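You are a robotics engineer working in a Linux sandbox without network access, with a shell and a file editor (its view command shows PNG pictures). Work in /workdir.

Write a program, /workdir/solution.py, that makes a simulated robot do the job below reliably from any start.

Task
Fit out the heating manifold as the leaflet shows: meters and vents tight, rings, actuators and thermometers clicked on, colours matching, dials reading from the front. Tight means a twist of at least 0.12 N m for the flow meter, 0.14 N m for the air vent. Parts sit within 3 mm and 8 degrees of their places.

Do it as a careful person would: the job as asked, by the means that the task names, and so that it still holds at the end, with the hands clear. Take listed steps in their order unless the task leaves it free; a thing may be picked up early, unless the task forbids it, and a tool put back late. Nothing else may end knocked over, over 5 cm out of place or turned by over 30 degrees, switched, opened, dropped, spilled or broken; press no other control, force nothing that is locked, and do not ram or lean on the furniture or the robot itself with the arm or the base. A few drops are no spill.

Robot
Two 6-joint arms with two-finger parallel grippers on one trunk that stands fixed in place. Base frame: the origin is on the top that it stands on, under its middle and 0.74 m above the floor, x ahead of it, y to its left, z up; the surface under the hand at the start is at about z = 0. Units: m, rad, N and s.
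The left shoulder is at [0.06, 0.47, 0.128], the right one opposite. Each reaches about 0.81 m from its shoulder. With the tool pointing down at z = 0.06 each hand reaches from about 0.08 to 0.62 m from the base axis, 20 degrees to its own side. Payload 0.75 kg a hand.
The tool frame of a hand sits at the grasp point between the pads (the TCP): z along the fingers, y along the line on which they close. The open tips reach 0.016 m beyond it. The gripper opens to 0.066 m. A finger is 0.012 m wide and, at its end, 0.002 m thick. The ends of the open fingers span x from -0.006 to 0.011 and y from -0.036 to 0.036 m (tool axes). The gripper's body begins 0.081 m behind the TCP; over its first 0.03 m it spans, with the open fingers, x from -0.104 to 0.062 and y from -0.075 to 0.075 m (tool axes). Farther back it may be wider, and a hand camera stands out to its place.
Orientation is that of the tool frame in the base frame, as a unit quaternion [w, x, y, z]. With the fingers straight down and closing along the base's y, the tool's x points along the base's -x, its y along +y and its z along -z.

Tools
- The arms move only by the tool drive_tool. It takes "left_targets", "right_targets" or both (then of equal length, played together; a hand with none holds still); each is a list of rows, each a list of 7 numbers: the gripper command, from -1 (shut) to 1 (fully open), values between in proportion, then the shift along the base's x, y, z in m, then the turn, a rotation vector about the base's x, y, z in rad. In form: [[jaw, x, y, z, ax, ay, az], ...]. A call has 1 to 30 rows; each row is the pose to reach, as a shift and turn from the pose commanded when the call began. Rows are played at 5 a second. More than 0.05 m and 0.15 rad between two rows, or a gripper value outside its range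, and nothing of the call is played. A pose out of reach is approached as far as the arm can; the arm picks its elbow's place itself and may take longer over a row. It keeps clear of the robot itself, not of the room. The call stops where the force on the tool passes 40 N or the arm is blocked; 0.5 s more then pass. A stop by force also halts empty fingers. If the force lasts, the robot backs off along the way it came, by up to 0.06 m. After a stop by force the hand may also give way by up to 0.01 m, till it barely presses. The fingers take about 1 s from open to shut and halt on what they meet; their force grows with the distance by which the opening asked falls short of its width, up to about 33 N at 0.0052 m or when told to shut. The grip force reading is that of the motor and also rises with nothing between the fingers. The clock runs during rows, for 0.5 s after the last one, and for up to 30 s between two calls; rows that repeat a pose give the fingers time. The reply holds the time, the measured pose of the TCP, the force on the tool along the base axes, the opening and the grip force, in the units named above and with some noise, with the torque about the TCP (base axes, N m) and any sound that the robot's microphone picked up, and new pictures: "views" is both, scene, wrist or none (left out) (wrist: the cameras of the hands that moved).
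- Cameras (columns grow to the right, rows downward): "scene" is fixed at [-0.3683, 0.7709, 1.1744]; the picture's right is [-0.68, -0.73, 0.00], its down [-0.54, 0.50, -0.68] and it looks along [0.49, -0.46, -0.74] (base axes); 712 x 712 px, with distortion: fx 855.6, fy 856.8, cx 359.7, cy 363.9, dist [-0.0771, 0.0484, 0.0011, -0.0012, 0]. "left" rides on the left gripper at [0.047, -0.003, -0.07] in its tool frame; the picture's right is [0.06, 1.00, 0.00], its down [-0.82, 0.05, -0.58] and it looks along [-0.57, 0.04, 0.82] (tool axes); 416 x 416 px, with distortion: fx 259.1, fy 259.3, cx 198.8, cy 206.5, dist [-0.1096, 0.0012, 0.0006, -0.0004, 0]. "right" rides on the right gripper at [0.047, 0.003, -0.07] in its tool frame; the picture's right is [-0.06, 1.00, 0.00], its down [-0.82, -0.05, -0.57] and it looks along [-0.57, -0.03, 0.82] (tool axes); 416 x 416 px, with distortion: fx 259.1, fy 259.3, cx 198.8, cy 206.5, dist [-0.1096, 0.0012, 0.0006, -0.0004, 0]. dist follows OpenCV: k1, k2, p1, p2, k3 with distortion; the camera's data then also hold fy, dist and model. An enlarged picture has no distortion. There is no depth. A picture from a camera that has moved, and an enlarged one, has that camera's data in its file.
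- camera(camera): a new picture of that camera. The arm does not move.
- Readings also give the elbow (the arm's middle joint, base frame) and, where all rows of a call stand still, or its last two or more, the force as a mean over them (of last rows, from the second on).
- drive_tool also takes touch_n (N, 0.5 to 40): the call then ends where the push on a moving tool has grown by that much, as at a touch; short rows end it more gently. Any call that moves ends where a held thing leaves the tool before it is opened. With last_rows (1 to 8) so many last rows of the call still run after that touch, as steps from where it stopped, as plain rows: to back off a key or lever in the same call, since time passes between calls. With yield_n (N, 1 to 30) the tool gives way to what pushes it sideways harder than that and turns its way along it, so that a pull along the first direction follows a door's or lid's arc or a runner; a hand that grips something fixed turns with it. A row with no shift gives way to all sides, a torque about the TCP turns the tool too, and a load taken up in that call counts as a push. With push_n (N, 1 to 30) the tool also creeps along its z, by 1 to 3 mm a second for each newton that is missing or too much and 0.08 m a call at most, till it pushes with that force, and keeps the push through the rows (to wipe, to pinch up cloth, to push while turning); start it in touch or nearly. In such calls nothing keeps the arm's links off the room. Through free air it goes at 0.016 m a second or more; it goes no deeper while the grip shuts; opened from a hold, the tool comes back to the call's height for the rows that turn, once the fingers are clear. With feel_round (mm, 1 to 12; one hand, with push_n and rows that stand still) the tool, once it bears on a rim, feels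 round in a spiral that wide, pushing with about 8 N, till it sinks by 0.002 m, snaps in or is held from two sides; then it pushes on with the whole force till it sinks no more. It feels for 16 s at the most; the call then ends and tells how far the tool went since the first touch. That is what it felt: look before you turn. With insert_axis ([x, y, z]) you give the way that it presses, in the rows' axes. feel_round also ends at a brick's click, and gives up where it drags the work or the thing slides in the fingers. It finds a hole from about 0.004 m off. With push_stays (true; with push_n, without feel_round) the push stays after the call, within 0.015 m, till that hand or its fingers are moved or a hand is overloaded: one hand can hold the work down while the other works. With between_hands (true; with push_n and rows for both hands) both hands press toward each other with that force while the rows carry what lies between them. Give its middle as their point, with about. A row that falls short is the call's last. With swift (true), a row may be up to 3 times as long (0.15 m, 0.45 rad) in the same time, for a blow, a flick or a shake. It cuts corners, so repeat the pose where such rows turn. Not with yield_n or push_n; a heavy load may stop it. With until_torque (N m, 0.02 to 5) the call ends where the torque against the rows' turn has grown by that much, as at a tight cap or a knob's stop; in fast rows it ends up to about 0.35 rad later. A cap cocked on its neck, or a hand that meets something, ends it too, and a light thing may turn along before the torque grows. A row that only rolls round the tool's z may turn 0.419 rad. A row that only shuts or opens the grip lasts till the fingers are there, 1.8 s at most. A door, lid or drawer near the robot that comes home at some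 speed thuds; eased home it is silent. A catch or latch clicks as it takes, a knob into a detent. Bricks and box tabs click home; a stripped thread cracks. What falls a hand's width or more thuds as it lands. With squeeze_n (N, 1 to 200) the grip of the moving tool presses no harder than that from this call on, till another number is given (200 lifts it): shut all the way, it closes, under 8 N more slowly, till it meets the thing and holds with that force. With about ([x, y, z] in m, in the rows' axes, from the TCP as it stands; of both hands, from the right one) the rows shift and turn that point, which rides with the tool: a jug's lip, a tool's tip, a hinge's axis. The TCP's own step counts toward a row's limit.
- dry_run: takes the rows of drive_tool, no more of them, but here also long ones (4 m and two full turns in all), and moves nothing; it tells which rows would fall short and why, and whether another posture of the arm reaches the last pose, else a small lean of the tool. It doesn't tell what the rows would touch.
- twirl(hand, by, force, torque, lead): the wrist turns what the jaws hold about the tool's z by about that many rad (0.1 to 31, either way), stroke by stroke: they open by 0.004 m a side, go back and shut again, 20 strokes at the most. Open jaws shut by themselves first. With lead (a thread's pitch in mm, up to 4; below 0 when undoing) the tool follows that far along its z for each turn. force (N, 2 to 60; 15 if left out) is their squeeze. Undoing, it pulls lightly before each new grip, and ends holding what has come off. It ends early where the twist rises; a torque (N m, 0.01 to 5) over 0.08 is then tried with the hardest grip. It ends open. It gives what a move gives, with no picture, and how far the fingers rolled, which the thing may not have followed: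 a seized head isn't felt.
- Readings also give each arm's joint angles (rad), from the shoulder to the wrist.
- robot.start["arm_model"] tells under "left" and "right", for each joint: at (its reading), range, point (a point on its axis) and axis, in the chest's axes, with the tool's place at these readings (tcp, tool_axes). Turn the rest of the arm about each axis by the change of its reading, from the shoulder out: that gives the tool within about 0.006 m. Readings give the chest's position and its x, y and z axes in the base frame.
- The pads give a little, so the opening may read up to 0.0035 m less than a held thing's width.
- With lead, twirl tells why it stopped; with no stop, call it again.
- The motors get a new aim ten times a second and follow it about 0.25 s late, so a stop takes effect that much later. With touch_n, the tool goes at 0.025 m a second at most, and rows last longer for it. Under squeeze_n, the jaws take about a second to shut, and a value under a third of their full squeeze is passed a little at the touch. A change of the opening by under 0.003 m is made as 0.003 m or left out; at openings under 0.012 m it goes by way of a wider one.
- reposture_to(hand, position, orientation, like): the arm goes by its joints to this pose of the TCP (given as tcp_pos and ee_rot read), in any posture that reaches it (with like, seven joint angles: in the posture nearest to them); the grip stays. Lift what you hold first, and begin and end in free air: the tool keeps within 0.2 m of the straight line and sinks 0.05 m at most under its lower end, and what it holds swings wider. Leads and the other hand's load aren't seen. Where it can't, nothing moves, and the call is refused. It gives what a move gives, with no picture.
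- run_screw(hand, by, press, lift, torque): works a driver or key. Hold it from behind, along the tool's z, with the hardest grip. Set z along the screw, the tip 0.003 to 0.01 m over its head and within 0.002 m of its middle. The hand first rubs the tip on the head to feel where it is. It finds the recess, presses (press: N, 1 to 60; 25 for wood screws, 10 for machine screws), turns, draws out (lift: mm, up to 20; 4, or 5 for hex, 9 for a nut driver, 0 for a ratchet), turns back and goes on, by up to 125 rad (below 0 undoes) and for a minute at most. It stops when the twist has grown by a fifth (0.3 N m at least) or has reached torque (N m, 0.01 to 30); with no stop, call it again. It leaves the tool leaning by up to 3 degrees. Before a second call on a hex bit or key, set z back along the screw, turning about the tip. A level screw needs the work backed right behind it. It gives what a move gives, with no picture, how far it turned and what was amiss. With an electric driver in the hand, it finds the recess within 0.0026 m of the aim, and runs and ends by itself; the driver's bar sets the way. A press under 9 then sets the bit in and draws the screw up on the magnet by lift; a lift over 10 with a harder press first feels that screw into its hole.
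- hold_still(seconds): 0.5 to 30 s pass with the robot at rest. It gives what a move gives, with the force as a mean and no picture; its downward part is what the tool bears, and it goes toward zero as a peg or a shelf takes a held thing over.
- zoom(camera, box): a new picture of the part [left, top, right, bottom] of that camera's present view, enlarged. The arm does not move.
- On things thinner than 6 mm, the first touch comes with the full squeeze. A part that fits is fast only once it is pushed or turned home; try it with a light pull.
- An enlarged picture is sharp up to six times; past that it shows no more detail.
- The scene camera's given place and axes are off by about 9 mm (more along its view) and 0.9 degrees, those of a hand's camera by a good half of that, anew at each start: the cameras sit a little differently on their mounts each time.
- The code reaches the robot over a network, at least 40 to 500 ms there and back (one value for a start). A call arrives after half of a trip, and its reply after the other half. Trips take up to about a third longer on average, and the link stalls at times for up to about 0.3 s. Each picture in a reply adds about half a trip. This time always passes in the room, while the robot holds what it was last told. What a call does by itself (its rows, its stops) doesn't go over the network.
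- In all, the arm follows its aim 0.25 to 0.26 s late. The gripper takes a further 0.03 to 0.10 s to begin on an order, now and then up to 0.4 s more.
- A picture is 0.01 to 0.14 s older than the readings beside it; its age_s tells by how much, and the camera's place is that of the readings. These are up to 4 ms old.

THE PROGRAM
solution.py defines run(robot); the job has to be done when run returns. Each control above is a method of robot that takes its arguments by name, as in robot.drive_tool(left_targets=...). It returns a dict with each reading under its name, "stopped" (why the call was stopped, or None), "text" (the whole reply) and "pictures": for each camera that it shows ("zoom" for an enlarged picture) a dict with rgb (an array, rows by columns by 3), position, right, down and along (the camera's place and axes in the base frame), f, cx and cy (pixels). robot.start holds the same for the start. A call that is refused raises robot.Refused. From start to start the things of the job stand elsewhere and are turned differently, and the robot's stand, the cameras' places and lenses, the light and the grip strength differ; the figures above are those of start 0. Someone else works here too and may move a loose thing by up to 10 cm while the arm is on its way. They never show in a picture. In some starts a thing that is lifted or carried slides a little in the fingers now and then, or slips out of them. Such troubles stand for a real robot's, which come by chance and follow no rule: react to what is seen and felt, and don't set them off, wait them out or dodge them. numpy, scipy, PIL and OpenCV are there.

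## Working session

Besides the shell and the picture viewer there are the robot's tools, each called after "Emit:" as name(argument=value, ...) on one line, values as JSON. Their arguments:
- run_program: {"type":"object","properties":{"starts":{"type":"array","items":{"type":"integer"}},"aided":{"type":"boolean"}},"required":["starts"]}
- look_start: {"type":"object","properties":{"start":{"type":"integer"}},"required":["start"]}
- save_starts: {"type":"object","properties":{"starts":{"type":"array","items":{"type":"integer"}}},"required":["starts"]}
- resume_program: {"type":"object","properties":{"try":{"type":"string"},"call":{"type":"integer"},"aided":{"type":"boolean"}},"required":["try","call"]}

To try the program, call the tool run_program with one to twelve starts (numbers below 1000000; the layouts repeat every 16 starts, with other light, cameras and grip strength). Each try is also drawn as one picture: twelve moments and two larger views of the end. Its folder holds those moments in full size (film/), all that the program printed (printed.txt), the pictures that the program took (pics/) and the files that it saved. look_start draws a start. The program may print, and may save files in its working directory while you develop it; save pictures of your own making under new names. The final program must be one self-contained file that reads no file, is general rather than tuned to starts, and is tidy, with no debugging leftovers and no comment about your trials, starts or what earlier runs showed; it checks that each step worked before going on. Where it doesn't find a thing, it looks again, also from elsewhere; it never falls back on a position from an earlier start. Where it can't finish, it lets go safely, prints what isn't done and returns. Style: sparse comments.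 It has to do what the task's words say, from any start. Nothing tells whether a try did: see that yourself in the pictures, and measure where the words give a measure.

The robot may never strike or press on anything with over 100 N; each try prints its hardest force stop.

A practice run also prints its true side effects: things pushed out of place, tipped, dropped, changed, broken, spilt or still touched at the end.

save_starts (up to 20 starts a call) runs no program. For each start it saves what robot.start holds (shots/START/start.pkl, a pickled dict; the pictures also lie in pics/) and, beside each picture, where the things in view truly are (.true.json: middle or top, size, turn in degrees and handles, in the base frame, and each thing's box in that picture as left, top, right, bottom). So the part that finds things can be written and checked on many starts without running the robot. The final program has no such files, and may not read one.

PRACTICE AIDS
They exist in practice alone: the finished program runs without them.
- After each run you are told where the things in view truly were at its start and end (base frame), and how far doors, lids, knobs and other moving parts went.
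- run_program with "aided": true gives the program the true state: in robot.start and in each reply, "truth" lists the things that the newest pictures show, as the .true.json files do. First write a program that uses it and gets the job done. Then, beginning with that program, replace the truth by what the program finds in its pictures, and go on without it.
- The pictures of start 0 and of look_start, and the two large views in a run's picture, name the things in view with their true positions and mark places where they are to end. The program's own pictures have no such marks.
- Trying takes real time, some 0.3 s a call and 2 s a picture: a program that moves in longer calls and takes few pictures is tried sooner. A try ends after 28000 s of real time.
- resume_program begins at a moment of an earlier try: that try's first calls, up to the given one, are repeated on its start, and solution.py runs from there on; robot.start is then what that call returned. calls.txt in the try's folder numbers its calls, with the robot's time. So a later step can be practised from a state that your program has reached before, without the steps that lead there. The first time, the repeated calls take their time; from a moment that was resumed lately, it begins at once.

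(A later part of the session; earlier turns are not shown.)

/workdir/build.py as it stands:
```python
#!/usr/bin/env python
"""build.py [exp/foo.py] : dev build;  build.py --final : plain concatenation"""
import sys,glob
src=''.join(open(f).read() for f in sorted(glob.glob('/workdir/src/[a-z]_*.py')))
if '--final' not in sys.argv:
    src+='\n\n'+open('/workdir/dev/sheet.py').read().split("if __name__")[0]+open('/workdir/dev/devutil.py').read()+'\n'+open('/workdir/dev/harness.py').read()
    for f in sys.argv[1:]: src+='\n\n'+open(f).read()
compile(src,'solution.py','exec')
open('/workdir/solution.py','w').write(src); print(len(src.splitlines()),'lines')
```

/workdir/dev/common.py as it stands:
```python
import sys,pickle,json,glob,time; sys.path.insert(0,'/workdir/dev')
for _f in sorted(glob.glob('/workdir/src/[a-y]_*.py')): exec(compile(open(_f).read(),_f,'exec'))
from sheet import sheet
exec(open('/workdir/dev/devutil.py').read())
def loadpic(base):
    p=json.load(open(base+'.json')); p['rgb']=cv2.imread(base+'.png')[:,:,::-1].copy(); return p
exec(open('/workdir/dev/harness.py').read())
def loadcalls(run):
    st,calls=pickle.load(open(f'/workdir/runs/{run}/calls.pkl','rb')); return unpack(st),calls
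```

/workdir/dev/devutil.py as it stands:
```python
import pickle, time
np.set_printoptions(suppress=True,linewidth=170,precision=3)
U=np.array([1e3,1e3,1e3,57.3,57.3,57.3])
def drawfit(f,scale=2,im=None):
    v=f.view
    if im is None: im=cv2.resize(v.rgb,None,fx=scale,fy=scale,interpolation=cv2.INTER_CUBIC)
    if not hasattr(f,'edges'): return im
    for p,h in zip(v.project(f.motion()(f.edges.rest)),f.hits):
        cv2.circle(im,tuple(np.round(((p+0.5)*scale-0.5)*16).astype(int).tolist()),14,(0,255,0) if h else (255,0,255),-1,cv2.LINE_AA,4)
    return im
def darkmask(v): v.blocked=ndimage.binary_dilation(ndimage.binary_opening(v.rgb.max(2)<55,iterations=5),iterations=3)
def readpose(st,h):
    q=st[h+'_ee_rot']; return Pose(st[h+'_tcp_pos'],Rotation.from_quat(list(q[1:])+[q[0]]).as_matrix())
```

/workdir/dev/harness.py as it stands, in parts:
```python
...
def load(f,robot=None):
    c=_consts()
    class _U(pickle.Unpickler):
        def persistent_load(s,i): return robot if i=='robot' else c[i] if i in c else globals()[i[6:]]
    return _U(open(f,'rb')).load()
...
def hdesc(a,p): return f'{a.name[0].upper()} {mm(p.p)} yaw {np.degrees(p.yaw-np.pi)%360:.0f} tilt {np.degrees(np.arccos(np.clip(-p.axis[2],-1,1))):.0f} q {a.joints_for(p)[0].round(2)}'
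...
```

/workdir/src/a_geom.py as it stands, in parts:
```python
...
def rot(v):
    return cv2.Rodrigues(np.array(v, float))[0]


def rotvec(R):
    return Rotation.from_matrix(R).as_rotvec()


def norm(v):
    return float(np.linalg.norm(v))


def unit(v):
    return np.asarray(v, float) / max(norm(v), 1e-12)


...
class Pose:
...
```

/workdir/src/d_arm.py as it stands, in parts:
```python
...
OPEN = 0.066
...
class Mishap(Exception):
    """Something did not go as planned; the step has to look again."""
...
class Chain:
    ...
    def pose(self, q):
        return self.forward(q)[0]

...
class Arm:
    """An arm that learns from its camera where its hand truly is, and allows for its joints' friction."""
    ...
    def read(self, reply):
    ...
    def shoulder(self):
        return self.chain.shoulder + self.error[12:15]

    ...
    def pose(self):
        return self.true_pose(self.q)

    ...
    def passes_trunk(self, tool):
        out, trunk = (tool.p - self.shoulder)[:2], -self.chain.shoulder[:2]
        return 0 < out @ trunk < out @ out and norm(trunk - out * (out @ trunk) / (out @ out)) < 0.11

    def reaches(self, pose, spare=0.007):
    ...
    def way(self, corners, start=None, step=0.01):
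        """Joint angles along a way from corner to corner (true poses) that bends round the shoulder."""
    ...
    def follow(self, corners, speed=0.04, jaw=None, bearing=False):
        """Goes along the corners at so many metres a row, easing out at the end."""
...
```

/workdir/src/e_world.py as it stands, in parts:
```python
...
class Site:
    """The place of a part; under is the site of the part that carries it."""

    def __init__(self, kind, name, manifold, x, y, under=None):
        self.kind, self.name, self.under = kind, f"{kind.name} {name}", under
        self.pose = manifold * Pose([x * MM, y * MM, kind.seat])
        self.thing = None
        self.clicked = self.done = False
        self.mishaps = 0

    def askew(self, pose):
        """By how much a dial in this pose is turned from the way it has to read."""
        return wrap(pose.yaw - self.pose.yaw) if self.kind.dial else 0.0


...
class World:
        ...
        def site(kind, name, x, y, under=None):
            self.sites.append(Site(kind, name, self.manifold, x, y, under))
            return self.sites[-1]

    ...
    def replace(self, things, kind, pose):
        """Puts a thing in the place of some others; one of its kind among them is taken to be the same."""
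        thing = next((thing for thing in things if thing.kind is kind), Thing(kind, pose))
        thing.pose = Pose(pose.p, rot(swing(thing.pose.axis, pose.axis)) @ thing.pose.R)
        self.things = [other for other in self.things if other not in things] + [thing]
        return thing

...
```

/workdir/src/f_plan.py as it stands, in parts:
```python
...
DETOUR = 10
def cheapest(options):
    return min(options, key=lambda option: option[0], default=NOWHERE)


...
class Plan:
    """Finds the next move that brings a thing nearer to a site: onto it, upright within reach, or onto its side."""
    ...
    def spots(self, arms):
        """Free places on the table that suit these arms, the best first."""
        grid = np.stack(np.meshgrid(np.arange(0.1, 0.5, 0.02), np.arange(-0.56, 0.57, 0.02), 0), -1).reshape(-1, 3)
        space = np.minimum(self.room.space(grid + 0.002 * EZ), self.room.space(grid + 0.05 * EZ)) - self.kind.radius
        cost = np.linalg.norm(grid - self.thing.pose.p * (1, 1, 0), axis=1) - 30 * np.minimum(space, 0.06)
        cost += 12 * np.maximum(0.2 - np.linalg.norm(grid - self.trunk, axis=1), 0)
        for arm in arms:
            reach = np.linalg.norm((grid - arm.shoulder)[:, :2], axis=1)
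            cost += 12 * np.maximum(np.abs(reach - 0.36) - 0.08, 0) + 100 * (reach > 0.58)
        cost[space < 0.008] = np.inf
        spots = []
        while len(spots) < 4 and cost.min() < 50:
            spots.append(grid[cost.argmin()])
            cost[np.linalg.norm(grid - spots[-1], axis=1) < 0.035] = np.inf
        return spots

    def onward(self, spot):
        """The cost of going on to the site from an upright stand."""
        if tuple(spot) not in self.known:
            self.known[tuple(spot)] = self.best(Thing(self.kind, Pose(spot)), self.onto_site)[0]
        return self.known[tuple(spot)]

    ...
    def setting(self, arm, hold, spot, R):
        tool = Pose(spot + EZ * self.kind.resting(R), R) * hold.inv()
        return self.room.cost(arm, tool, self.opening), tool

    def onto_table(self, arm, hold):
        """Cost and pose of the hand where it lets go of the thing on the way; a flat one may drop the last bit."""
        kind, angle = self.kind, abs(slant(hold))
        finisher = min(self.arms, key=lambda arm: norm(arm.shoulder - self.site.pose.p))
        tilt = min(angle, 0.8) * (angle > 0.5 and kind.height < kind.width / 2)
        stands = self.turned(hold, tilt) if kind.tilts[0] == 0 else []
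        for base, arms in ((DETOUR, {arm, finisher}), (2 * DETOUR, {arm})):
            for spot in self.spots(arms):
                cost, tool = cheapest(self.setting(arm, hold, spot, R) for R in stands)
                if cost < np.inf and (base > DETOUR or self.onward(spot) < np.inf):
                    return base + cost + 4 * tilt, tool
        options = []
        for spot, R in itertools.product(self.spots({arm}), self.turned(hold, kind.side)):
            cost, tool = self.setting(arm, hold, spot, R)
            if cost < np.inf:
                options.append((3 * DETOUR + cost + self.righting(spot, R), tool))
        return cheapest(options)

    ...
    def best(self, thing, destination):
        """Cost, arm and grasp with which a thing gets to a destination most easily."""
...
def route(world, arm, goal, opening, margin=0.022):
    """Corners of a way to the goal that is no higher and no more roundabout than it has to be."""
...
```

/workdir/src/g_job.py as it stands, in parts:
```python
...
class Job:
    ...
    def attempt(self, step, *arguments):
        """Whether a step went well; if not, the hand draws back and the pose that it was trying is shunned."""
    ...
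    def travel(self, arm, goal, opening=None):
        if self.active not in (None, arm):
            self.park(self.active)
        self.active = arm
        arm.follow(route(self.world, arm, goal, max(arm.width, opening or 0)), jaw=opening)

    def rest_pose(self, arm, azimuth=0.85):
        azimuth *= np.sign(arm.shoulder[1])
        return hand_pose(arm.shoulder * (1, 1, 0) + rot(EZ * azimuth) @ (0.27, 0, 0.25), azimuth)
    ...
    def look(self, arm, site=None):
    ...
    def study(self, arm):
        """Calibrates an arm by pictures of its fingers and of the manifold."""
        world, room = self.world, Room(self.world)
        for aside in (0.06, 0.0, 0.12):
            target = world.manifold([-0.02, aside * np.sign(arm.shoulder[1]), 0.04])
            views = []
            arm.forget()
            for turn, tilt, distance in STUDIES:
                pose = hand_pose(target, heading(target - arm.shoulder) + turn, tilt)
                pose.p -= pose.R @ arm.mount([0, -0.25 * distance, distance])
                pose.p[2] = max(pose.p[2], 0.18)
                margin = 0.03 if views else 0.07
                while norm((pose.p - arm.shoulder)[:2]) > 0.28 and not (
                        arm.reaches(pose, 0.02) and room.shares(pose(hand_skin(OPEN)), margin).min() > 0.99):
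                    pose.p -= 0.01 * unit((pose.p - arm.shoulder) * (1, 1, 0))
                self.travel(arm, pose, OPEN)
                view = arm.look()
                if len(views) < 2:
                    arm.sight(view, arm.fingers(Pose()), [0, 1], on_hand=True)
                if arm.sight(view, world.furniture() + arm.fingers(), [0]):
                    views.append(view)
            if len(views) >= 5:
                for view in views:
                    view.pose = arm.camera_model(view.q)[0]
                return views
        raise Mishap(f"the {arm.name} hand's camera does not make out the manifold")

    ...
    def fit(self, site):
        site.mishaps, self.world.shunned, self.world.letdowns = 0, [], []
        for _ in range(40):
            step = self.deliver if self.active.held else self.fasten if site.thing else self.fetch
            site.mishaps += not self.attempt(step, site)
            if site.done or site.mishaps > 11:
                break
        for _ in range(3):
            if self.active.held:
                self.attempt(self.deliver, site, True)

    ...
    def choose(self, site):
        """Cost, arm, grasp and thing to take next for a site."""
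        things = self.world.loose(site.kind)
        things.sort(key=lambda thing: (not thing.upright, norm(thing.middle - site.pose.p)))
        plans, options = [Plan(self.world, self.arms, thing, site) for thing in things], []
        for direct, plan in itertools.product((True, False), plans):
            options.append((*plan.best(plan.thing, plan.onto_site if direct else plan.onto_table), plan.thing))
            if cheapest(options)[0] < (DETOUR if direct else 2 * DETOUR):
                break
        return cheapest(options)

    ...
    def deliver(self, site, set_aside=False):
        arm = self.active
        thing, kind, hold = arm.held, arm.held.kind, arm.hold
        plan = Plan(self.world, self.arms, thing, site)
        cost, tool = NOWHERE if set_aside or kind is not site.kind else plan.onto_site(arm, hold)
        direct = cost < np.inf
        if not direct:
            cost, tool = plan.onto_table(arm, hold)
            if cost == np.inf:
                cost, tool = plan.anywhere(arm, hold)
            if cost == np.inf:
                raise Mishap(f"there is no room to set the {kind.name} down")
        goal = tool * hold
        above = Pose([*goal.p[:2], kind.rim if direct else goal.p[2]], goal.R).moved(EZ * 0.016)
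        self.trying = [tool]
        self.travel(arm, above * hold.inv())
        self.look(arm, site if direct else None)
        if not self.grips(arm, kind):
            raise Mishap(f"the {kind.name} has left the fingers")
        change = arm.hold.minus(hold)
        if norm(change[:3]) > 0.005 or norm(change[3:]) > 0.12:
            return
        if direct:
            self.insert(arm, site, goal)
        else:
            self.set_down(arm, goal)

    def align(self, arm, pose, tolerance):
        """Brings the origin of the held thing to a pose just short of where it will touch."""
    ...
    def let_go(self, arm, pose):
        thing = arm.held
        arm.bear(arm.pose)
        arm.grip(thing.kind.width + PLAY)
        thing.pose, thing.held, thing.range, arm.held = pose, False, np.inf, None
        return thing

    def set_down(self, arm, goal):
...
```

```bash
cd /workdir; cat dev/harness.py; cat exp/all.py; cat dev/cases.py; cat dev/m1.py; ls runs | tail -30
```

```text
import os, sys, io, traceback, functools
class Rec:
    """Records every call; keeps pictures as png."""
    def __init__(s,robot,n0=0):
        s._r=robot; s.start=robot.start; s.Refused=robot.Refused; s.n=n0; s.calls=[]; s.t=robot.start.get('t',0); s.truth=robot.start.get('truth'); s.npic=0
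    def __getattr__(s,name):
        if name.startswith('_'): raise AttributeError(name)
        def call(**kw):
            s.n+=1
            try: r=getattr(s._r,name)(**kw)
            except s.Refused as e:
                s.calls.append((s.n,name,kw,('refused',str(e)))); log('REFUSED',name,e); raise
            s.t=r.get('t',s.t)
            if r.get('truth'): s.truth=r['truth']
            s.calls.append((s.n,name,kw,{k:v for k,v in r.items() if k not in('pictures','arm_model')})); s.last=r
            for p in (r.get('pictures') or {}).values(): p['call']=s.n; s.npic+=1
            if r.get('stopped'): log('STOPPED:',r['stopped'])
            if r.get('heard'): log('HEARD',r['heard'])
            return r
        return call
REC=None; SUMMARY=[]; T0=time.time(); LOGF=None
def log(*a):
    line=(f'[{REC.n} {REC.t:.0f}s] ' if REC else '')+' '.join(str(x) for x in a)
    if LOGF: LOGF.write(line+'\n'); LOGF.flush()
    else: print(line)
def pack(r):
    r=dict(r)
    if r.get('pictures'):
        r['pictures']={k:{**p,'rgb':cv2.imencode('.png',np.asarray(p['rgb']),[cv2.IMWRITE_PNG_COMPRESSION,1])[1]} for k,p in r['pictures'].items()}
    return r
def unpack(r):
    r=dict(r)
    if r.get('pictures'): r['pictures']={k:{**p,'rgb':cv2.imdecode(p['rgb'],1)} for k,p in r['pictures'].items()}
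    return r
def _consts():
    c={'kind:'+k.name:k for k in KINDS}
    c.update({n:globals()[n] for n in ('TRAY','EASEL','TRUNK','ARM_BASE')}); c.update({f'finger{s}':f for s,f in FINGERS.items()}); return c
class _P(pickle.Pickler):
    def __init__(s,h): super().__init__(h); s.ids={id(v):k for k,v in _consts().items()}
    def persistent_id(s,o):
        if isinstance(o,Rec) or type(o).__name__=='Replay': return 'robot'
        if isinstance(o,type) and globals().get(o.__name__) is o: return 'class:'+o.__name__
        return s.ids.get(id(o))
def dump(o,f):
    with open(f,'wb') as h: _P(h).dump(o)
def load(f,robot=None):
    c=_consts()
    class _U(pickle.Unpickler):
        def persistent_load(s,i): return robot if i=='robot' else c[i] if i in c else globals()[i[6:]]
    return _U(open(f,'rb')).load()
def _vget(s):
    d={k:v for k,v in s.__dict__.items() if k not in('image','tones','rgb','blocked')}
    d['png']=cv2.imencode('.png',s.rgb,[cv2.IMWRITE_PNG_COMPRESSION,3])[1]; return d
def _vset(s,d):
    s.__dict__.update(d)
    if 'png' in d:
        s.rgb=cv2.imdecode(s.__dict__.pop('png'),1); s.image=s.rgb.astype(np.float32); s.blocked=np.zeros(s.rgb.shape[:2],bool)
        s.tones=balanced(s.image)
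View.__getstate__=_vget; View.__setstate__=_vset
_vinit=View.__init__
def _v2(s,p): _vinit(s,p); s.call=p.get('call',0)
View.__init__=_v2
def P6(d): return np.round(d*U,1)
def mm(p): return np.round(np.asarray(p)*1000,1)
def wrapm(cls,name,before=None,after=None):
    f=getattr(cls,name) if isinstance(cls,type) else cls[name]
    @functools.wraps(f)
    def g(*a,**k):
        if before: before(*a,**k)
        t=time.process_time(); r=f(*a,**k); CPU[name]=CPU.get(name,0)+time.process_time()-t
        if after: after(r,*a,**k)
        return r
    setattr(cls,name,g) if isinstance(cls,type) else cls.__setitem__(name,g)
CPU={}
def tdesc(t): return f'{t.kind.name}@{mm(t.pose.p)} tilt {np.degrees(np.arccos(np.clip(t.pose.axis[2],-1,1))):.0f}'
def hdesc(a,p): return f'{a.name[0].upper()} {mm(p.p)} yaw {np.degrees(p.yaw-np.pi)%360:.0f} tilt {np.degrees(np.arccos(np.clip(-p.axis[2],-1,1))):.0f} q {a.joints_for(p)[0].round(2)}'
def tru(thing,arm=None):
    T=REC.truth; T=T.get('things') if isinstance(T,dict) else T
    arm=arm or JOB[0].active
    if not T or arm is None: return ''
    key=thing.kind.name.split()[-1]; c=[(arm.base()(t['centre'])-thing.middle,t) for t in T if key in t['name'] and 'centre' in t]
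    if not c: return ''
    d,t=min(c,key=lambda x:norm(x[0]))
    return f"TRUE{mm(d)} tilt {t.get('tilt')} z {t['centre'][2]}" if norm(d)<0.3 else ''
JOB=[None]; COUNT=[]
def instrument():
    os.makedirs('v',exist_ok=True)
    def ck(job,site,*a):
        dump(job,f'ck_{REC.n}.pkl'); log('=====',site.name,f'real {time.time()-T0:.0f}')
    wrapm(Job,'fit',ck,lambda r,job,site: (log('done' if site.done else 'NOT DONE',site.name),site.done or SUMMARY.append('NOT DONE '+site.name)))
    def step(job,f,*a):
        if f.__name__ in('fetch','deliver','fasten'): dump(job,f'ck_{REC.n}.pkl'); log('--',f.__name__)
    wrapm(Job,'attempt',step)
    wrapm(Job,'recover',lambda job,arm: (log('MISHAP','w',mm(arm.width),hdesc(arm,arm.pose)),COUNT.append(1)))
    LAST=[None]; mi=Mishap.__init__
    def m2(s,*a): mi(s,*a); LAST[0]=a
    Mishap.__init__=m2
    wrapm(Job,'choose',None,lambda r,*a: log('choose',tdesc(r[3]),hdesc(r[1],r[2]),'cost %.1f'%r[0]) if r[0]<np.inf else log('nothing to choose'))
    wrapm(Plan,'shove',None,lambda r,p,*a: log('SHOVE',tdesc(p.thing),*((hdesc(r[1],r[2]),mm(r[3]),'cost %.1f'%r[0]) if r[0]<np.inf else ['impossible'])))
    wrapm(Job,'search',lambda job,kinds,*a: log('search',[(k.name,job.world.missing(k)) for k in kinds if job.world.missing(k)]),
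          lambda r,job,kinds,*a: log('searched, missing',[(k.name,job.world.missing(k)) for k in kinds if job.world.missing(k)]))
    S={}
    def s0(w,view,hand):
        S['t']=list(w.things); dump((w,view,hand),f'v/{view.call}.pkl')
    def s1(r,w,view,hand):
        for t in S['t']:
            if t not in w.things: log('   gone',tdesc(t),'view',view.call)
        for t in w.things:
            if t not in S['t']: log('   found',tdesc(t),'view',view.call,f'range {t.range:.2f}')
    wrapm(World,'lose',lambda w,t: log('   lose',tdesc(t)))
    wrapm(World,'survey',s0,s1); wrapm(World,'guesses'); wrapm(globals(),'route'); wrapm(globals(),'lookout'); wrapm(Arm,'way')
    wrapm(World,'find_furniture',None,lambda r,w,v,d: (log('furniture',round(w.easel_proof),[(mm(p.p)[:2],round(p.yaw,2)) for _,p in w.furniture()]),dump(v,'v/scene.pkl')))
    wrapm(World,'read_dial',None,lambda r,*a: log('   dial',r if r is None else round(np.degrees(r),1)))
    wrapm(World,'check_site',lambda w,view,site,hand: dump((w,view,hand,w.sites.index(site)),f'v/{view.call}s.pkl'),lambda r,w,v,site,hand: log('   site',r,site.thing and mm(site.thing.pose.p[2]),FITS[-1],tru(site.thing)))
    def sg0(a,view,*x,**k): S['cam']=a.camera_model(view.q)[0]
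    def sg1(r,a,view,*x,**k):
        if not r or len(a.sightings)<9 or norm(view.pose.p-S['cam'].p)>0.001: log('   sight',r,FITS[-1],'cam change',P6(view.pose.minus(S['cam'])),'local',mm(a.local))
    wrapm(Arm,'sight',sg0,sg1)
    FITS=[]
    wrapm(Fit,'refine',None,lambda r,f,*a,**k: FITS.append(f'{f.count}/{f.share:.2f}') or FITS.__delitem__(slice(0,-5)))
    def h0(job,a,view): S['hold']=a.hold; dump((job.world,view,a),f'v/{view.call}h.pkl')
    wrapm(Job,'check_hold',h0,lambda r,job,a,view: log('   hold',FITS[-2:],'change',P6(a.hold.minus(S['hold'])),'slant',round(np.degrees(slant(a.hold)),1),'w',mm(a.width),tru(a.held,a)))
    def st0(a,*x,**k): S['n']=REC.n
    wrapm(Arm,'settle',st0,lambda r,a,goal,tol,*x: log('   settle',mm(r),'of',mm(tol),'in',REC.n-S['n']))
    def b1(r,a,goal,force=0,**k):
        log('   bear',force,'miss',mm(a.pose.p-goal.p),'F',a.force,('origin z %.1f'%((a.pose*a.hold).p[2]*1000)) if a.held else '')
    wrapm(Arm,'bear',None,b1)
    TW=[]
    wrapm(Arm,'roll',None,lambda r,a,by: TW.append(('%d' if by>.2 else '(%d)')%round(r*100)) if by>0 else None)
    def g1(r,a,o):
        if o==0: log('   shut',mm(a.width))
        elif TW: log('   twists',*TW,'z',mm(a.pose.p[2])); TW.clear()
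    wrapm(Arm,'grip',None,g1)
    def pm(r,a,tool,op):
        if REC.calls and REC.calls[-1][1]=='dry_run' and S.get('dry')!=REC.n: S['dry']=REC.n; log('   permits',r,'cramp',mm(a.cramp(tool)),hdesc(a,tool),str(REC.calls[-1][3].get('text'))[:110])
    wrapm(Arm,'permits',None,pm)
    wrapm(Job,'set_down',lambda job,a,goal: log('   set down',mm(goal.p),hdesc(a,goal*a.hold.inv())))
    wrapm(Job,'insert',lambda job,a,site,goal: log('   insert',mm(goal.p),hdesc(a,goal*a.hold.inv())))
def devrun(robot,main,ck=None):
    global REC,LOGF
    REC=Rec(robot,int(ck.split('_')[-1][:-4]) if ck else 0); LOGF=open('log.txt','w'); instrument()
    globals()['print']=lambda *a,**k: log('PRINT',*a) if not k else __import__('builtins').print(*a,**k)
    try:
        JOB[0]=load(ck,REC) if ck else Job(REC); main(JOB[0])
    except Exception: traceback.print_exc(file=sys.stdout); traceback.print_exc(file=LOGF)
    finally:
        pickle.dump((pack(robot.start),REC.calls),open('calls.pkl','wb'))
        log('cpu',{k:round(v) for k,v in CPU.items()})
        print(f'calls {REC.n} pics {REC.npic} sim {REC.t:.0f}s real {time.time()-T0:.0f}s cpu {time.process_time():.0f}s mishaps {len(COUNT)}',*SUMMARY,file=sys.stdout)
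def run(robot): devrun(robot,Job.run)
exec(open('/workdir/dev/common.py').read())
import os,re
Arm.permits=lambda a,tool,op: a.cramp(tool)<0.0
def fixw(w):
    w.__dict__.setdefault('shunned',[]); w.shunned=[]; w.letdowns=[]; w.__dict__.setdefault('lost',{k:([w.last_seen[k]] if k in w.__dict__.get('last_seen',{}) else []) for k in KINDS}); return w
def cks(r): return sorted(int(f.split('_')[-1][:-4]) for f in glob.glob(f'/workdir/runs/{r}/ck_*.pkl'))
def stuck(pat):
    """(run, call, job, site, thing) for each first 'cannot be taken' of a thing that had been found"""
    for f in sorted(glob.glob(f'/workdir/runs/{pat}*/log.txt')):
        r=f.split('/')[-2]; L=open(f).read().split('\n'); seen=[]
        for i,l in enumerate(L):
            if 'can be taken' not in l or ' lose ' not in L[i-1]: continue
            m=re.search(r'\[(\d+) .*lose (.*?)@\[(.*?)\] tilt (\d+)',L[i-1]); p=np.array(m[3].split(),float)/1000
            if any(norm(p-q)<0.015 for q in seen): continue
            seen.append(p); n=int(m[1])
            job=load(f'/workdir/runs/{r}/ck_{max(c for c in cks(r) if c<=n)}.pkl')
            w=job.world
            if not any(norm(t.pose.p-p)<0.004 for t in w.things):
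                c=max(c for c in (int(os.path.basename(g)[:-4]) for g in glob.glob(f'/workdir/runs/{r}/v/*[0-9].pkl')) if c<=n)
                w,view,hand=load(f'/workdir/runs/{r}/v/{c}.pkl'); w.survey(view,hand); job.world=w
            t=min(w.things,key=lambda t:norm(t.pose.p-p))
            if norm(t.pose.p-p)>0.004: print('??',r,n); continue
            yield r,n,job,next(s for s in fixw(w).sites if s.kind is t.kind and not s.done),t
def topview(job,t,size=330,span=0.36):
    w=job.world; eye=t.middle+EZ*3; g=(np.arange(size)/size-0.5)*span
    pts=np.stack(np.meshgrid(-g,-g,indexing='ij'),-1).reshape(-1,2); d=np.c_[pts,np.full(len(pts),-3.0)]; d/=np.linalg.norm(d,axis=1)[:,None]
    depth,stuff,own=cast(w.bodies()+w.robot,eye,d)
    im=np.array([c[1] for c in COLOURS.values()],np.uint8)[stuff].reshape(size,size,3).copy()
    cv2.circle(im,(size//2,size//2),int(0.045/span*size),(0,255,0),1); return im
exec(open('/workdir/dev/cases.py').read())
r='038_start1203'
for n in (550,):
    job=load(f'/workdir/runs/{r}/ck_{n}.pkl'); w=fixw(job.world)
    site=next(s for s in w.sites if not s.done); t=min(w.loose(site.kind),key=lambda t:t.pose.p[2])
    print(tdesc(t),[mm(a.shoulder) for a in job.arms])
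    p=Plan(w,job.arms,t,site)
    for d in (p.onto_site,p.onto_table):
        c,a,g=p.best(t,d); print(d.__name__,c,a and hdesc(a,g),a and a.passes_trunk(g))
039_start1225
039_start1226
039_start1227
039_start1228
039_start1230
039_start1231
040_start1232
040_start1234
040_start1236
040_start1238
040_start1240
040_start1242
040_start1245
040_start1247
041_start2000
041_start2001
041_start2002
041_start2003
041_start2004
041_start2005
041_start2006
041_start2007
041_start2008
041_start2009
041_start2010
041_start2014
043_start2003
044_start2003
045_start2003
046_start2003
```

```bash
cd /workdir; cp -r src old/src_041; python - <<'EOF'
import re
def sub(f,a,b):
    s=open(f).read(); assert s.count(a)==1,(f,a,s.count(a)); open(f,'w').write(s.replace(a,b))
sub('src/d_arm.py','''        return 0 < out @ trunk < out @ out and norm(trunk - out * (out @ trunk) / (out @ out)) < 0.11
''','''        along = unit(out) @ trunk
        return 0 < along < norm(out) - 0.11 and norm(trunk - along * unit(out)) < 0.11
''')
sub('src/e_world.py','''        self.mishaps = 0

    def askew''','''        self.mishaps = 0
        self.stops = []

    def askew''')
sub('src/e_world.py','''    """The place of a part; under is the site of the part that carries it."""''',
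'''    """The place of a part; under is the site that carries it, and stops are where it was set down on its way."""''')
sub('src/f_plan.py','''        cost[space < 0.008] = np.inf
''','''        for stop in self.site.stops:
            cost += np.linalg.norm((grid - stop)[:, :2], axis=1) < 0.03
        cost[space < 0.008] = np.inf
''')
sub('src/f_plan.py','''        for base, arms in ((DETOUR, {arm, finisher}), (2 * DETOUR, {arm})):
            for spot in self.spots(arms):
                cost, tool = cheapest(self.setting(arm, hold, spot, R) for R in stands)
                if cost < np.inf and (base > DETOUR or self.onward(spot) < np.inf):
                    return base + cost + 4 * tilt, tool
''','''        for detours, arms, limit in ((1, {arm, finisher}, DETOUR), (1.5, {arm, finisher}, np.inf), (2, {arm}, None)):
            for spot in self.spots(arms):
                cost, tool = cheapest(self.setting(arm, hold, spot, R) for R in stands)
                if cost < np.inf and (limit is None or self.onward(spot) < limit):
                    return detours * DETOUR + cost + 4 * tilt, tool
''')
sub('src/g_job.py','''        site.mishaps, self.world.shunned, self.world.letdowns = 0, [], []
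''','''        site.mishaps, site.stops, self.world.shunned, self.world.letdowns = 0, [], [], []
''')
sub('src/g_job.py','''            if cheapest(options)[0] < (DETOUR if direct else 2 * DETOUR):
''','''            if cheapest(options)[0] < DETOUR * (max(len(site.stops), 1) if direct else 2):
''')
sub('src/g_job.py','''        else:
            self.set_down(arm, goal)
''','''        else:
            site.stops.append(goal.p)
            self.set_down(arm, goal)
''')
sub('src/g_job.py','''        thing.pose, thing.held, thing.range, arm.held = pose, False, np.inf, None
''','''        thing.pose, thing.held, thing.range, arm.held = Pose(pose.p, rot(rotvec(pose.R))), False, np.inf, None
''')
sub('src/g_job.py','''        arm.follow(route(self.world, arm, goal, max(arm.width, opening or 0)), jaw=opening)
''','''        arm.follow(route(self.world, arm, goal, max(arm.width, opening or 0)), jaw=opening)
        if norm(arm.pose.p - goal.p) > 0.02:
            raise Mishap(f"the {arm.name} hand fell short")
''')
sub('src/g_job.py','''                self.travel(arm, pose, OPEN)
                view = arm.look()
''','''                if not self.attempt(self.travel, arm, pose, OPEN):
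                    continue
                view = arm.look()
''')
EOF
sed -n 1,110p src/a_geom.py; ls runs/038_start1203 | head -80 | tr '\n' ' '
```

```text
import itertools
import re

import numpy as np
import cv2
from scipy import ndimage
from scipy.optimize import linear_sum_assignment
from scipy.spatial import ConvexHull
from scipy.spatial.transform import Rotation

MM = 0.001
EX, EY, EZ = np.eye(3)
DOWN = np.diag([-1.0, 1.0, -1.0])


# ---------------------------------------------------------------- geometry

def rot(v):
    return cv2.Rodrigues(np.array(v, float))[0]


def rotvec(R):
    return Rotation.from_matrix(R).as_rotvec()


def norm(v):
    return float(np.linalg.norm(v))


def unit(v):
    return np.asarray(v, float) / max(norm(v), 1e-12)


def wrap(a):
    return (a + np.pi) % (2 * np.pi) - np.pi


def swing(a, b):
    """The smallest rotation vector that turns direction a into b."""
    axis = np.cross(a, b)
    return unit(axis) * np.arctan2(norm(axis), np.dot(a, b))


def heading(v):
    return float(np.arctan2(v[1], v[0]))


class Pose:
    def __init__(self, p=(0, 0, 0), R=None):
        self.p = np.array(p, float)
        self.R = np.eye(3) if R is None else np.array(R, float)

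    def __mul__(self, other):
        return Pose(self(other.p), self.R @ other.R)

    def __call__(self, points):
        return np.asarray(points, float) @ self.R.T + self.p

    def inv(self):
        return Pose(-self.p @ self.R, self.R.T)

    def moved(self, shift, turn=(0, 0, 0)):
        return Pose(self.p + shift, rot(turn) @ self.R)

    def minus(self, other):
        return np.r_[self.p - other.p, rotvec(self.R @ other.R.T)]

    @property
    def axis(self):
        return self.R[:, 2]

    @property
    def yaw(self):
        return heading(self.R[:, 0])


class View:
    """A picture with its lens and the pose of its camera."""

    def __init__(self, picture):
        u, _, v = np.linalg.svd(np.array([picture[k] for k in ("right", "down", "along")], float).T)
        self.given = self.pose = Pose(picture["position"], u @ v)
        self.f = np.array([picture["f"], picture.get("fy", picture["f"])], float)
        self.c = np.array([picture["cx"], picture["cy"]], float)
        self.dist = np.array(picture.get("dist", [0] * 5), float)
        self.rgb = np.asarray(picture["rgb"])
        self.image = self.rgb.astype(np.float32)
        self.size = np.array(self.rgb.shape[1::-1])
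        self.blocked = np.zeros(self.rgb.shape[:2], bool)
        self.tones = balanced(self.image)

    def pixel(self, local):
        depth = np.maximum(local[..., 2], 1e-4)
        x, y = local[..., 0] / depth, local[..., 1] / depth
        r = np.minimum(x * x + y * y, 2.5)
        k1, k2, p1, p2, k3 = self.dist
        g = 1 + r * (k1 + r * (k2 + r * k3))
        return np.stack([x * g + 2 * p1 * x * y + p2 * (r + 2 * x * x),
                         y * g + p1 * (r + 2 * y * y) + 2 * p2 * x * y], -1) * self.f + self.c

    def project(self, points):
        return self.pixel((np.asarray(points, float) - self.pose.p) @ self.pose.R)

    def rays(self, uv):
        uv = np.asarray(uv, float)
        local = np.concatenate([(uv - self.c) / self.f, np.ones(uv.shape[:-1] + (1,))], -1)
        for _ in range(12 if self.dist.any() else 0):
            local[..., :2] += 1.15 * (uv - self.pixel(local)) / self.f
        return local @ self.pose.R.T / np.linalg.norm(local, axis=-1, keepdims=True)

calls.pkl calls.txt ck_1001.pkl ck_1010.pkl ck_1028.pkl ck_1036.pkl ck_1052.pkl ck_1062.pkl ck_1074.pkl ck_1082.pkl ck_1094.pkl ck_1101.pkl ck_1117.pkl ck_1126.pkl ck_1140.pkl ck_181.pkl ck_189.pkl ck_202.pkl ck_298.pkl ck_305.pkl ck_319.pkl ck_413.pkl ck_419.pkl ck_430.pkl ck_529.pkl ck_537.pkl ck_549.pkl ck_561.pkl ck_572.pkl ck_655.pkl ck_66.pkl ck_663.pkl ck_675.pkl ck_686.pkl ck_699.pkl ck_74.pkl ck_785.pkl ck_794.pkl ck_809.pkl ck_818.pkl ck_832.pkl ck_842.pkl ck_855.pkl ck_863.pkl ck_872.pkl ck_879.pkl ck_89.pkl ck_901.pkl ck_912.pkl ck_932.pkl ck_943.pkl ck_958.pkl ck_965.pkl ck_980.pkl ck_988.pkl film film.png log.txt pics printed.txt solution.py v 
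```

```bash
cd /workdir; export OMP_NUM_THREADS=1 OPENBLAS_NUM_THREADS=1; python build.py exp/all.py; cat dev/common.py; sed -i 's/for n in (550,)/for n in (549,)/' dev/m1.py; python dev/m1.py; cat > dev/m2.py <<'EOF'
import pickle,glob,re,collections
C=collections.Counter(); ex={}
for f in sorted(glob.glob('/workdir/runs/0[34][08]_*/calls.pkl')):
    s,calls=pickle.load(open(f,'rb'))
    for n,name,kw,r in calls:
        if name=='drive_tool' and isinstance(r,dict):
            t=r['text']
            k=re.sub(r'[-\d.]+','#',t.split('\n')[0])[:150]
            C[k]+=1; ex.setdefault(k,(f,n,t[:400]))
for k,v in C.most_common(30): print(v,k,ex[k][:2])
EOF
python dev/m2.py
```

```text
2353 lines
import sys,pickle,json,glob,time; sys.path.insert(0,'/workdir/dev')
for _f in sorted(glob.glob('/workdir/src/[a-y]_*.py')): exec(compile(open(_f).read(),_f,'exec'))
from sheet import sheet
exec(open('/workdir/dev/devutil.py').read())
def loadpic(base):
    p=json.load(open(base+'.json')); p['rgb']=cv2.imread(base+'.png')[:,:,::-1].copy(); return p
exec(open('/workdir/dev/harness.py').read())
def loadcalls(run):
    st,calls=pickle.load(open(f'/workdir/runs/{run}/calls.pkl','rb')); return unpack(st),calls
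air vent@[99.6 40.9  0.2] tilt 0 [array([ 42.2, 480.6, 128.2]), array([  39. , -462.6,  129.9])]
onto_site 0.036600733132087955 R [99.  43.3 46.7] yaw 105 tilt 0 q [ 1.46  0.63  1.25 -0.02  1.29 -0.32] False
13771 t: # ('/workdir/runs/038_start1200/calls.pkl', 2)Traceback (most recent call last):
  File "/workdir/dev/m1.py", line 9, in <module>
    c,a,g=p.best(t,d); print(d.__name__,c,a and hdesc(a,g),a and a.passes_trunk(g))
          ~~~~~~^^^^^
  File "/workdir/src/f_plan.py", line 221, in best
    cost += self.remembered(destination, arm, tool.inv() * thing.pose)[0]
            ~~~~~~~~~~~~~~~^^^^^^^^^^^^^^^^^^^^^^^^^^^^^^^^^^^^^^^^^^^
  File "/workdir/src/f_plan.py", line 102, in remembered
    self.known[key] = method(arm, hold)
                      ~~~~~~^^^^^^^^^^^
  File "/workdir/src/f_plan.py", line 171, in onto_table
    for spot in self.spots(arms):
                ~~~~~~~~~~^^^^^^
  File "/workdir/src/f_plan.py", line 135, in spots
    for stop in self.site.stops:
                ^^^^^^^^^^^^^^^
AttributeError: 'Site' object has no attribute 'stops'
```

```bash
cd /workdir; export OMP_NUM_THREADS=1 OPENBLAS_NUM_THREADS=1; sed -i 's/^def fixw(w):/def fixw(w):\n    for s in w.sites: s.__dict__.setdefault("stops",[])/' dev/cases.py; cat >> dev/m1.py <<'EOF'
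def oldp(self, tool):
    out, trunk = (tool.p - self.shoulder)[:2], -self.chain.shoulder[:2]
    return 0 < out @ trunk < out @ out and norm(trunk - out * (out @ trunk) / (out @ out)) < 0.11
Arm.passes_trunk=oldp
p=Plan(w,job.arms,t,site)
for d in (p.onto_site,p.onto_table):
    c,a,g=p.best(t,d); print('OLD',d.__name__,c,a and hdesc(a,g),a and a.passes_trunk(g))
EOF
python dev/m1.py; cat > dev/m2.py <<'EOF'
import pickle,glob,re,collections
C=collections.Counter(); ex={}
for f in sorted(glob.glob('/workdir/runs/0[34][0-9]_*/calls.pkl'))[-70:]:
    s,calls=pickle.load(open(f,'rb'))
    for n,name,kw,r in calls:
        if name=='drive_tool' and isinstance(r,dict):
            for l in r['text'].split('\n'):
                k=re.sub(r'[-\d.]+','#',l)[:150]
                C[k]+=1; ex.setdefault(k,(f[14:-10],n,l[:400]))
for k,v in C.most_common(60): print(v,k,ex[k][:2])
EOF
python dev/m2.py
```

```text
air vent@[99.6 40.9  0.2] tilt 0 [array([ 42.2, 480.6, 128.2]), array([  39. , -462.6,  129.9])]
onto_site 0.036600733132087955 R [99.  43.3 46.7] yaw 105 tilt 0 q [ 1.46  0.63  1.25 -0.02  1.29 -0.32] False
onto_table 10.001927429832705 L [100.2  38.5  46.7] yaw 285 tilt 0 q [ 1.45  0.42  1.61 -0.02  1.11  0.12] False
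OLD onto_site 0.036600733132087955 R [99.  43.3 46.7] yaw 105 tilt 0 q [ 1.46  0.63  1.25 -0.02  1.29 -0.32] False
OLD onto_table 10.001927429832705 L [100.2  38.5  46.7] yaw 285 tilt 0 q [ 1.45  0.42  1.61 -0.02  1.11  0.12] False
50111 t: # ('034_start1001', 2)
50111 left_tcp_pos: [#, #, #] ('034_start1001', 2)
50111 left_ee_rot: [#, #, #, #] ('034_start1001', 2)
50111 left_ft_force: [#, #, #] ('034_start1001', 2)
50111 left_ft_torque: [#, #, #] ('034_start1001', 2)
50111 left_gripper_width: # ('034_start1001', 2)
50111 left_finger_force: # ('034_start1001', 2)
50111 left_joint angles: [#, #, #, #, #, #, #] ('034_start1001', 2)
50111 left_elbow: [#, #, #] ('034_start1001', 2)
50111 right_tcp_pos: [#, #, #] ('034_start1001', 2)
50111 right_ee_rot: [#, #, #, #] ('034_start1001', 2)
50111 right_ft_force: [#, #, #] ('034_start1001', 2)
50111 right_ft_torque: [#, #, #] ('034_start1001', 2)
50111 right_gripper_width: # ('034_start1001', 2)
50111 right_finger_force: # ('034_start1001', 2)
50111 right_joint angles: [#, #, #, #, #, #, #] ('034_start1001', 2)
50111 right_elbow: [#, #, #] ('034_start1001', 2)
50111 chest position: [#, #, #] ('034_start1001', 2)
50111 chest axes: [[#, #, #], [#, #, #], [#, #, #]] ('034_start1001', 2)
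26823 right joints allow a turn about the tool's z of: [#, #] ('034_start1001', 4)
23288 left joints allow a turn about the tool's z of: [#, #] ('034_start1001', 2)
4062 left_mean force: [#, #, #] ('034_start1001', 124)
4062 right_mean force: [#, #, #] ('034_start1001', 124)
851 stops so far: #, the hardest at # N ('034_start1005', 1043)
341 heard: snap ('034_start1001', 1225)
45 heard: thud ('039_start1216', 89)
6 stopped in row # (right hand): the held thing left the tool; the commanded pose is now the measured one ('034_start1012', 1184)
5 stopped in row # (right hand): the force on the tool passed its limit at # N (the readings are from after the stop); the commanded pose is now the mea ('034_start1005', 1043)
4 left hand out of reach, approached as far as the arm can: row # (row #: the arm would meet the robot's body; short by # m and # rad) ('037_start1041', 129)
3 stopped in row # (left hand): the held thing left the tool; the commanded pose is now the measured one ('039_start1228', 1857)
1 heard: thud, thud ('039_start1228', 2180)
```

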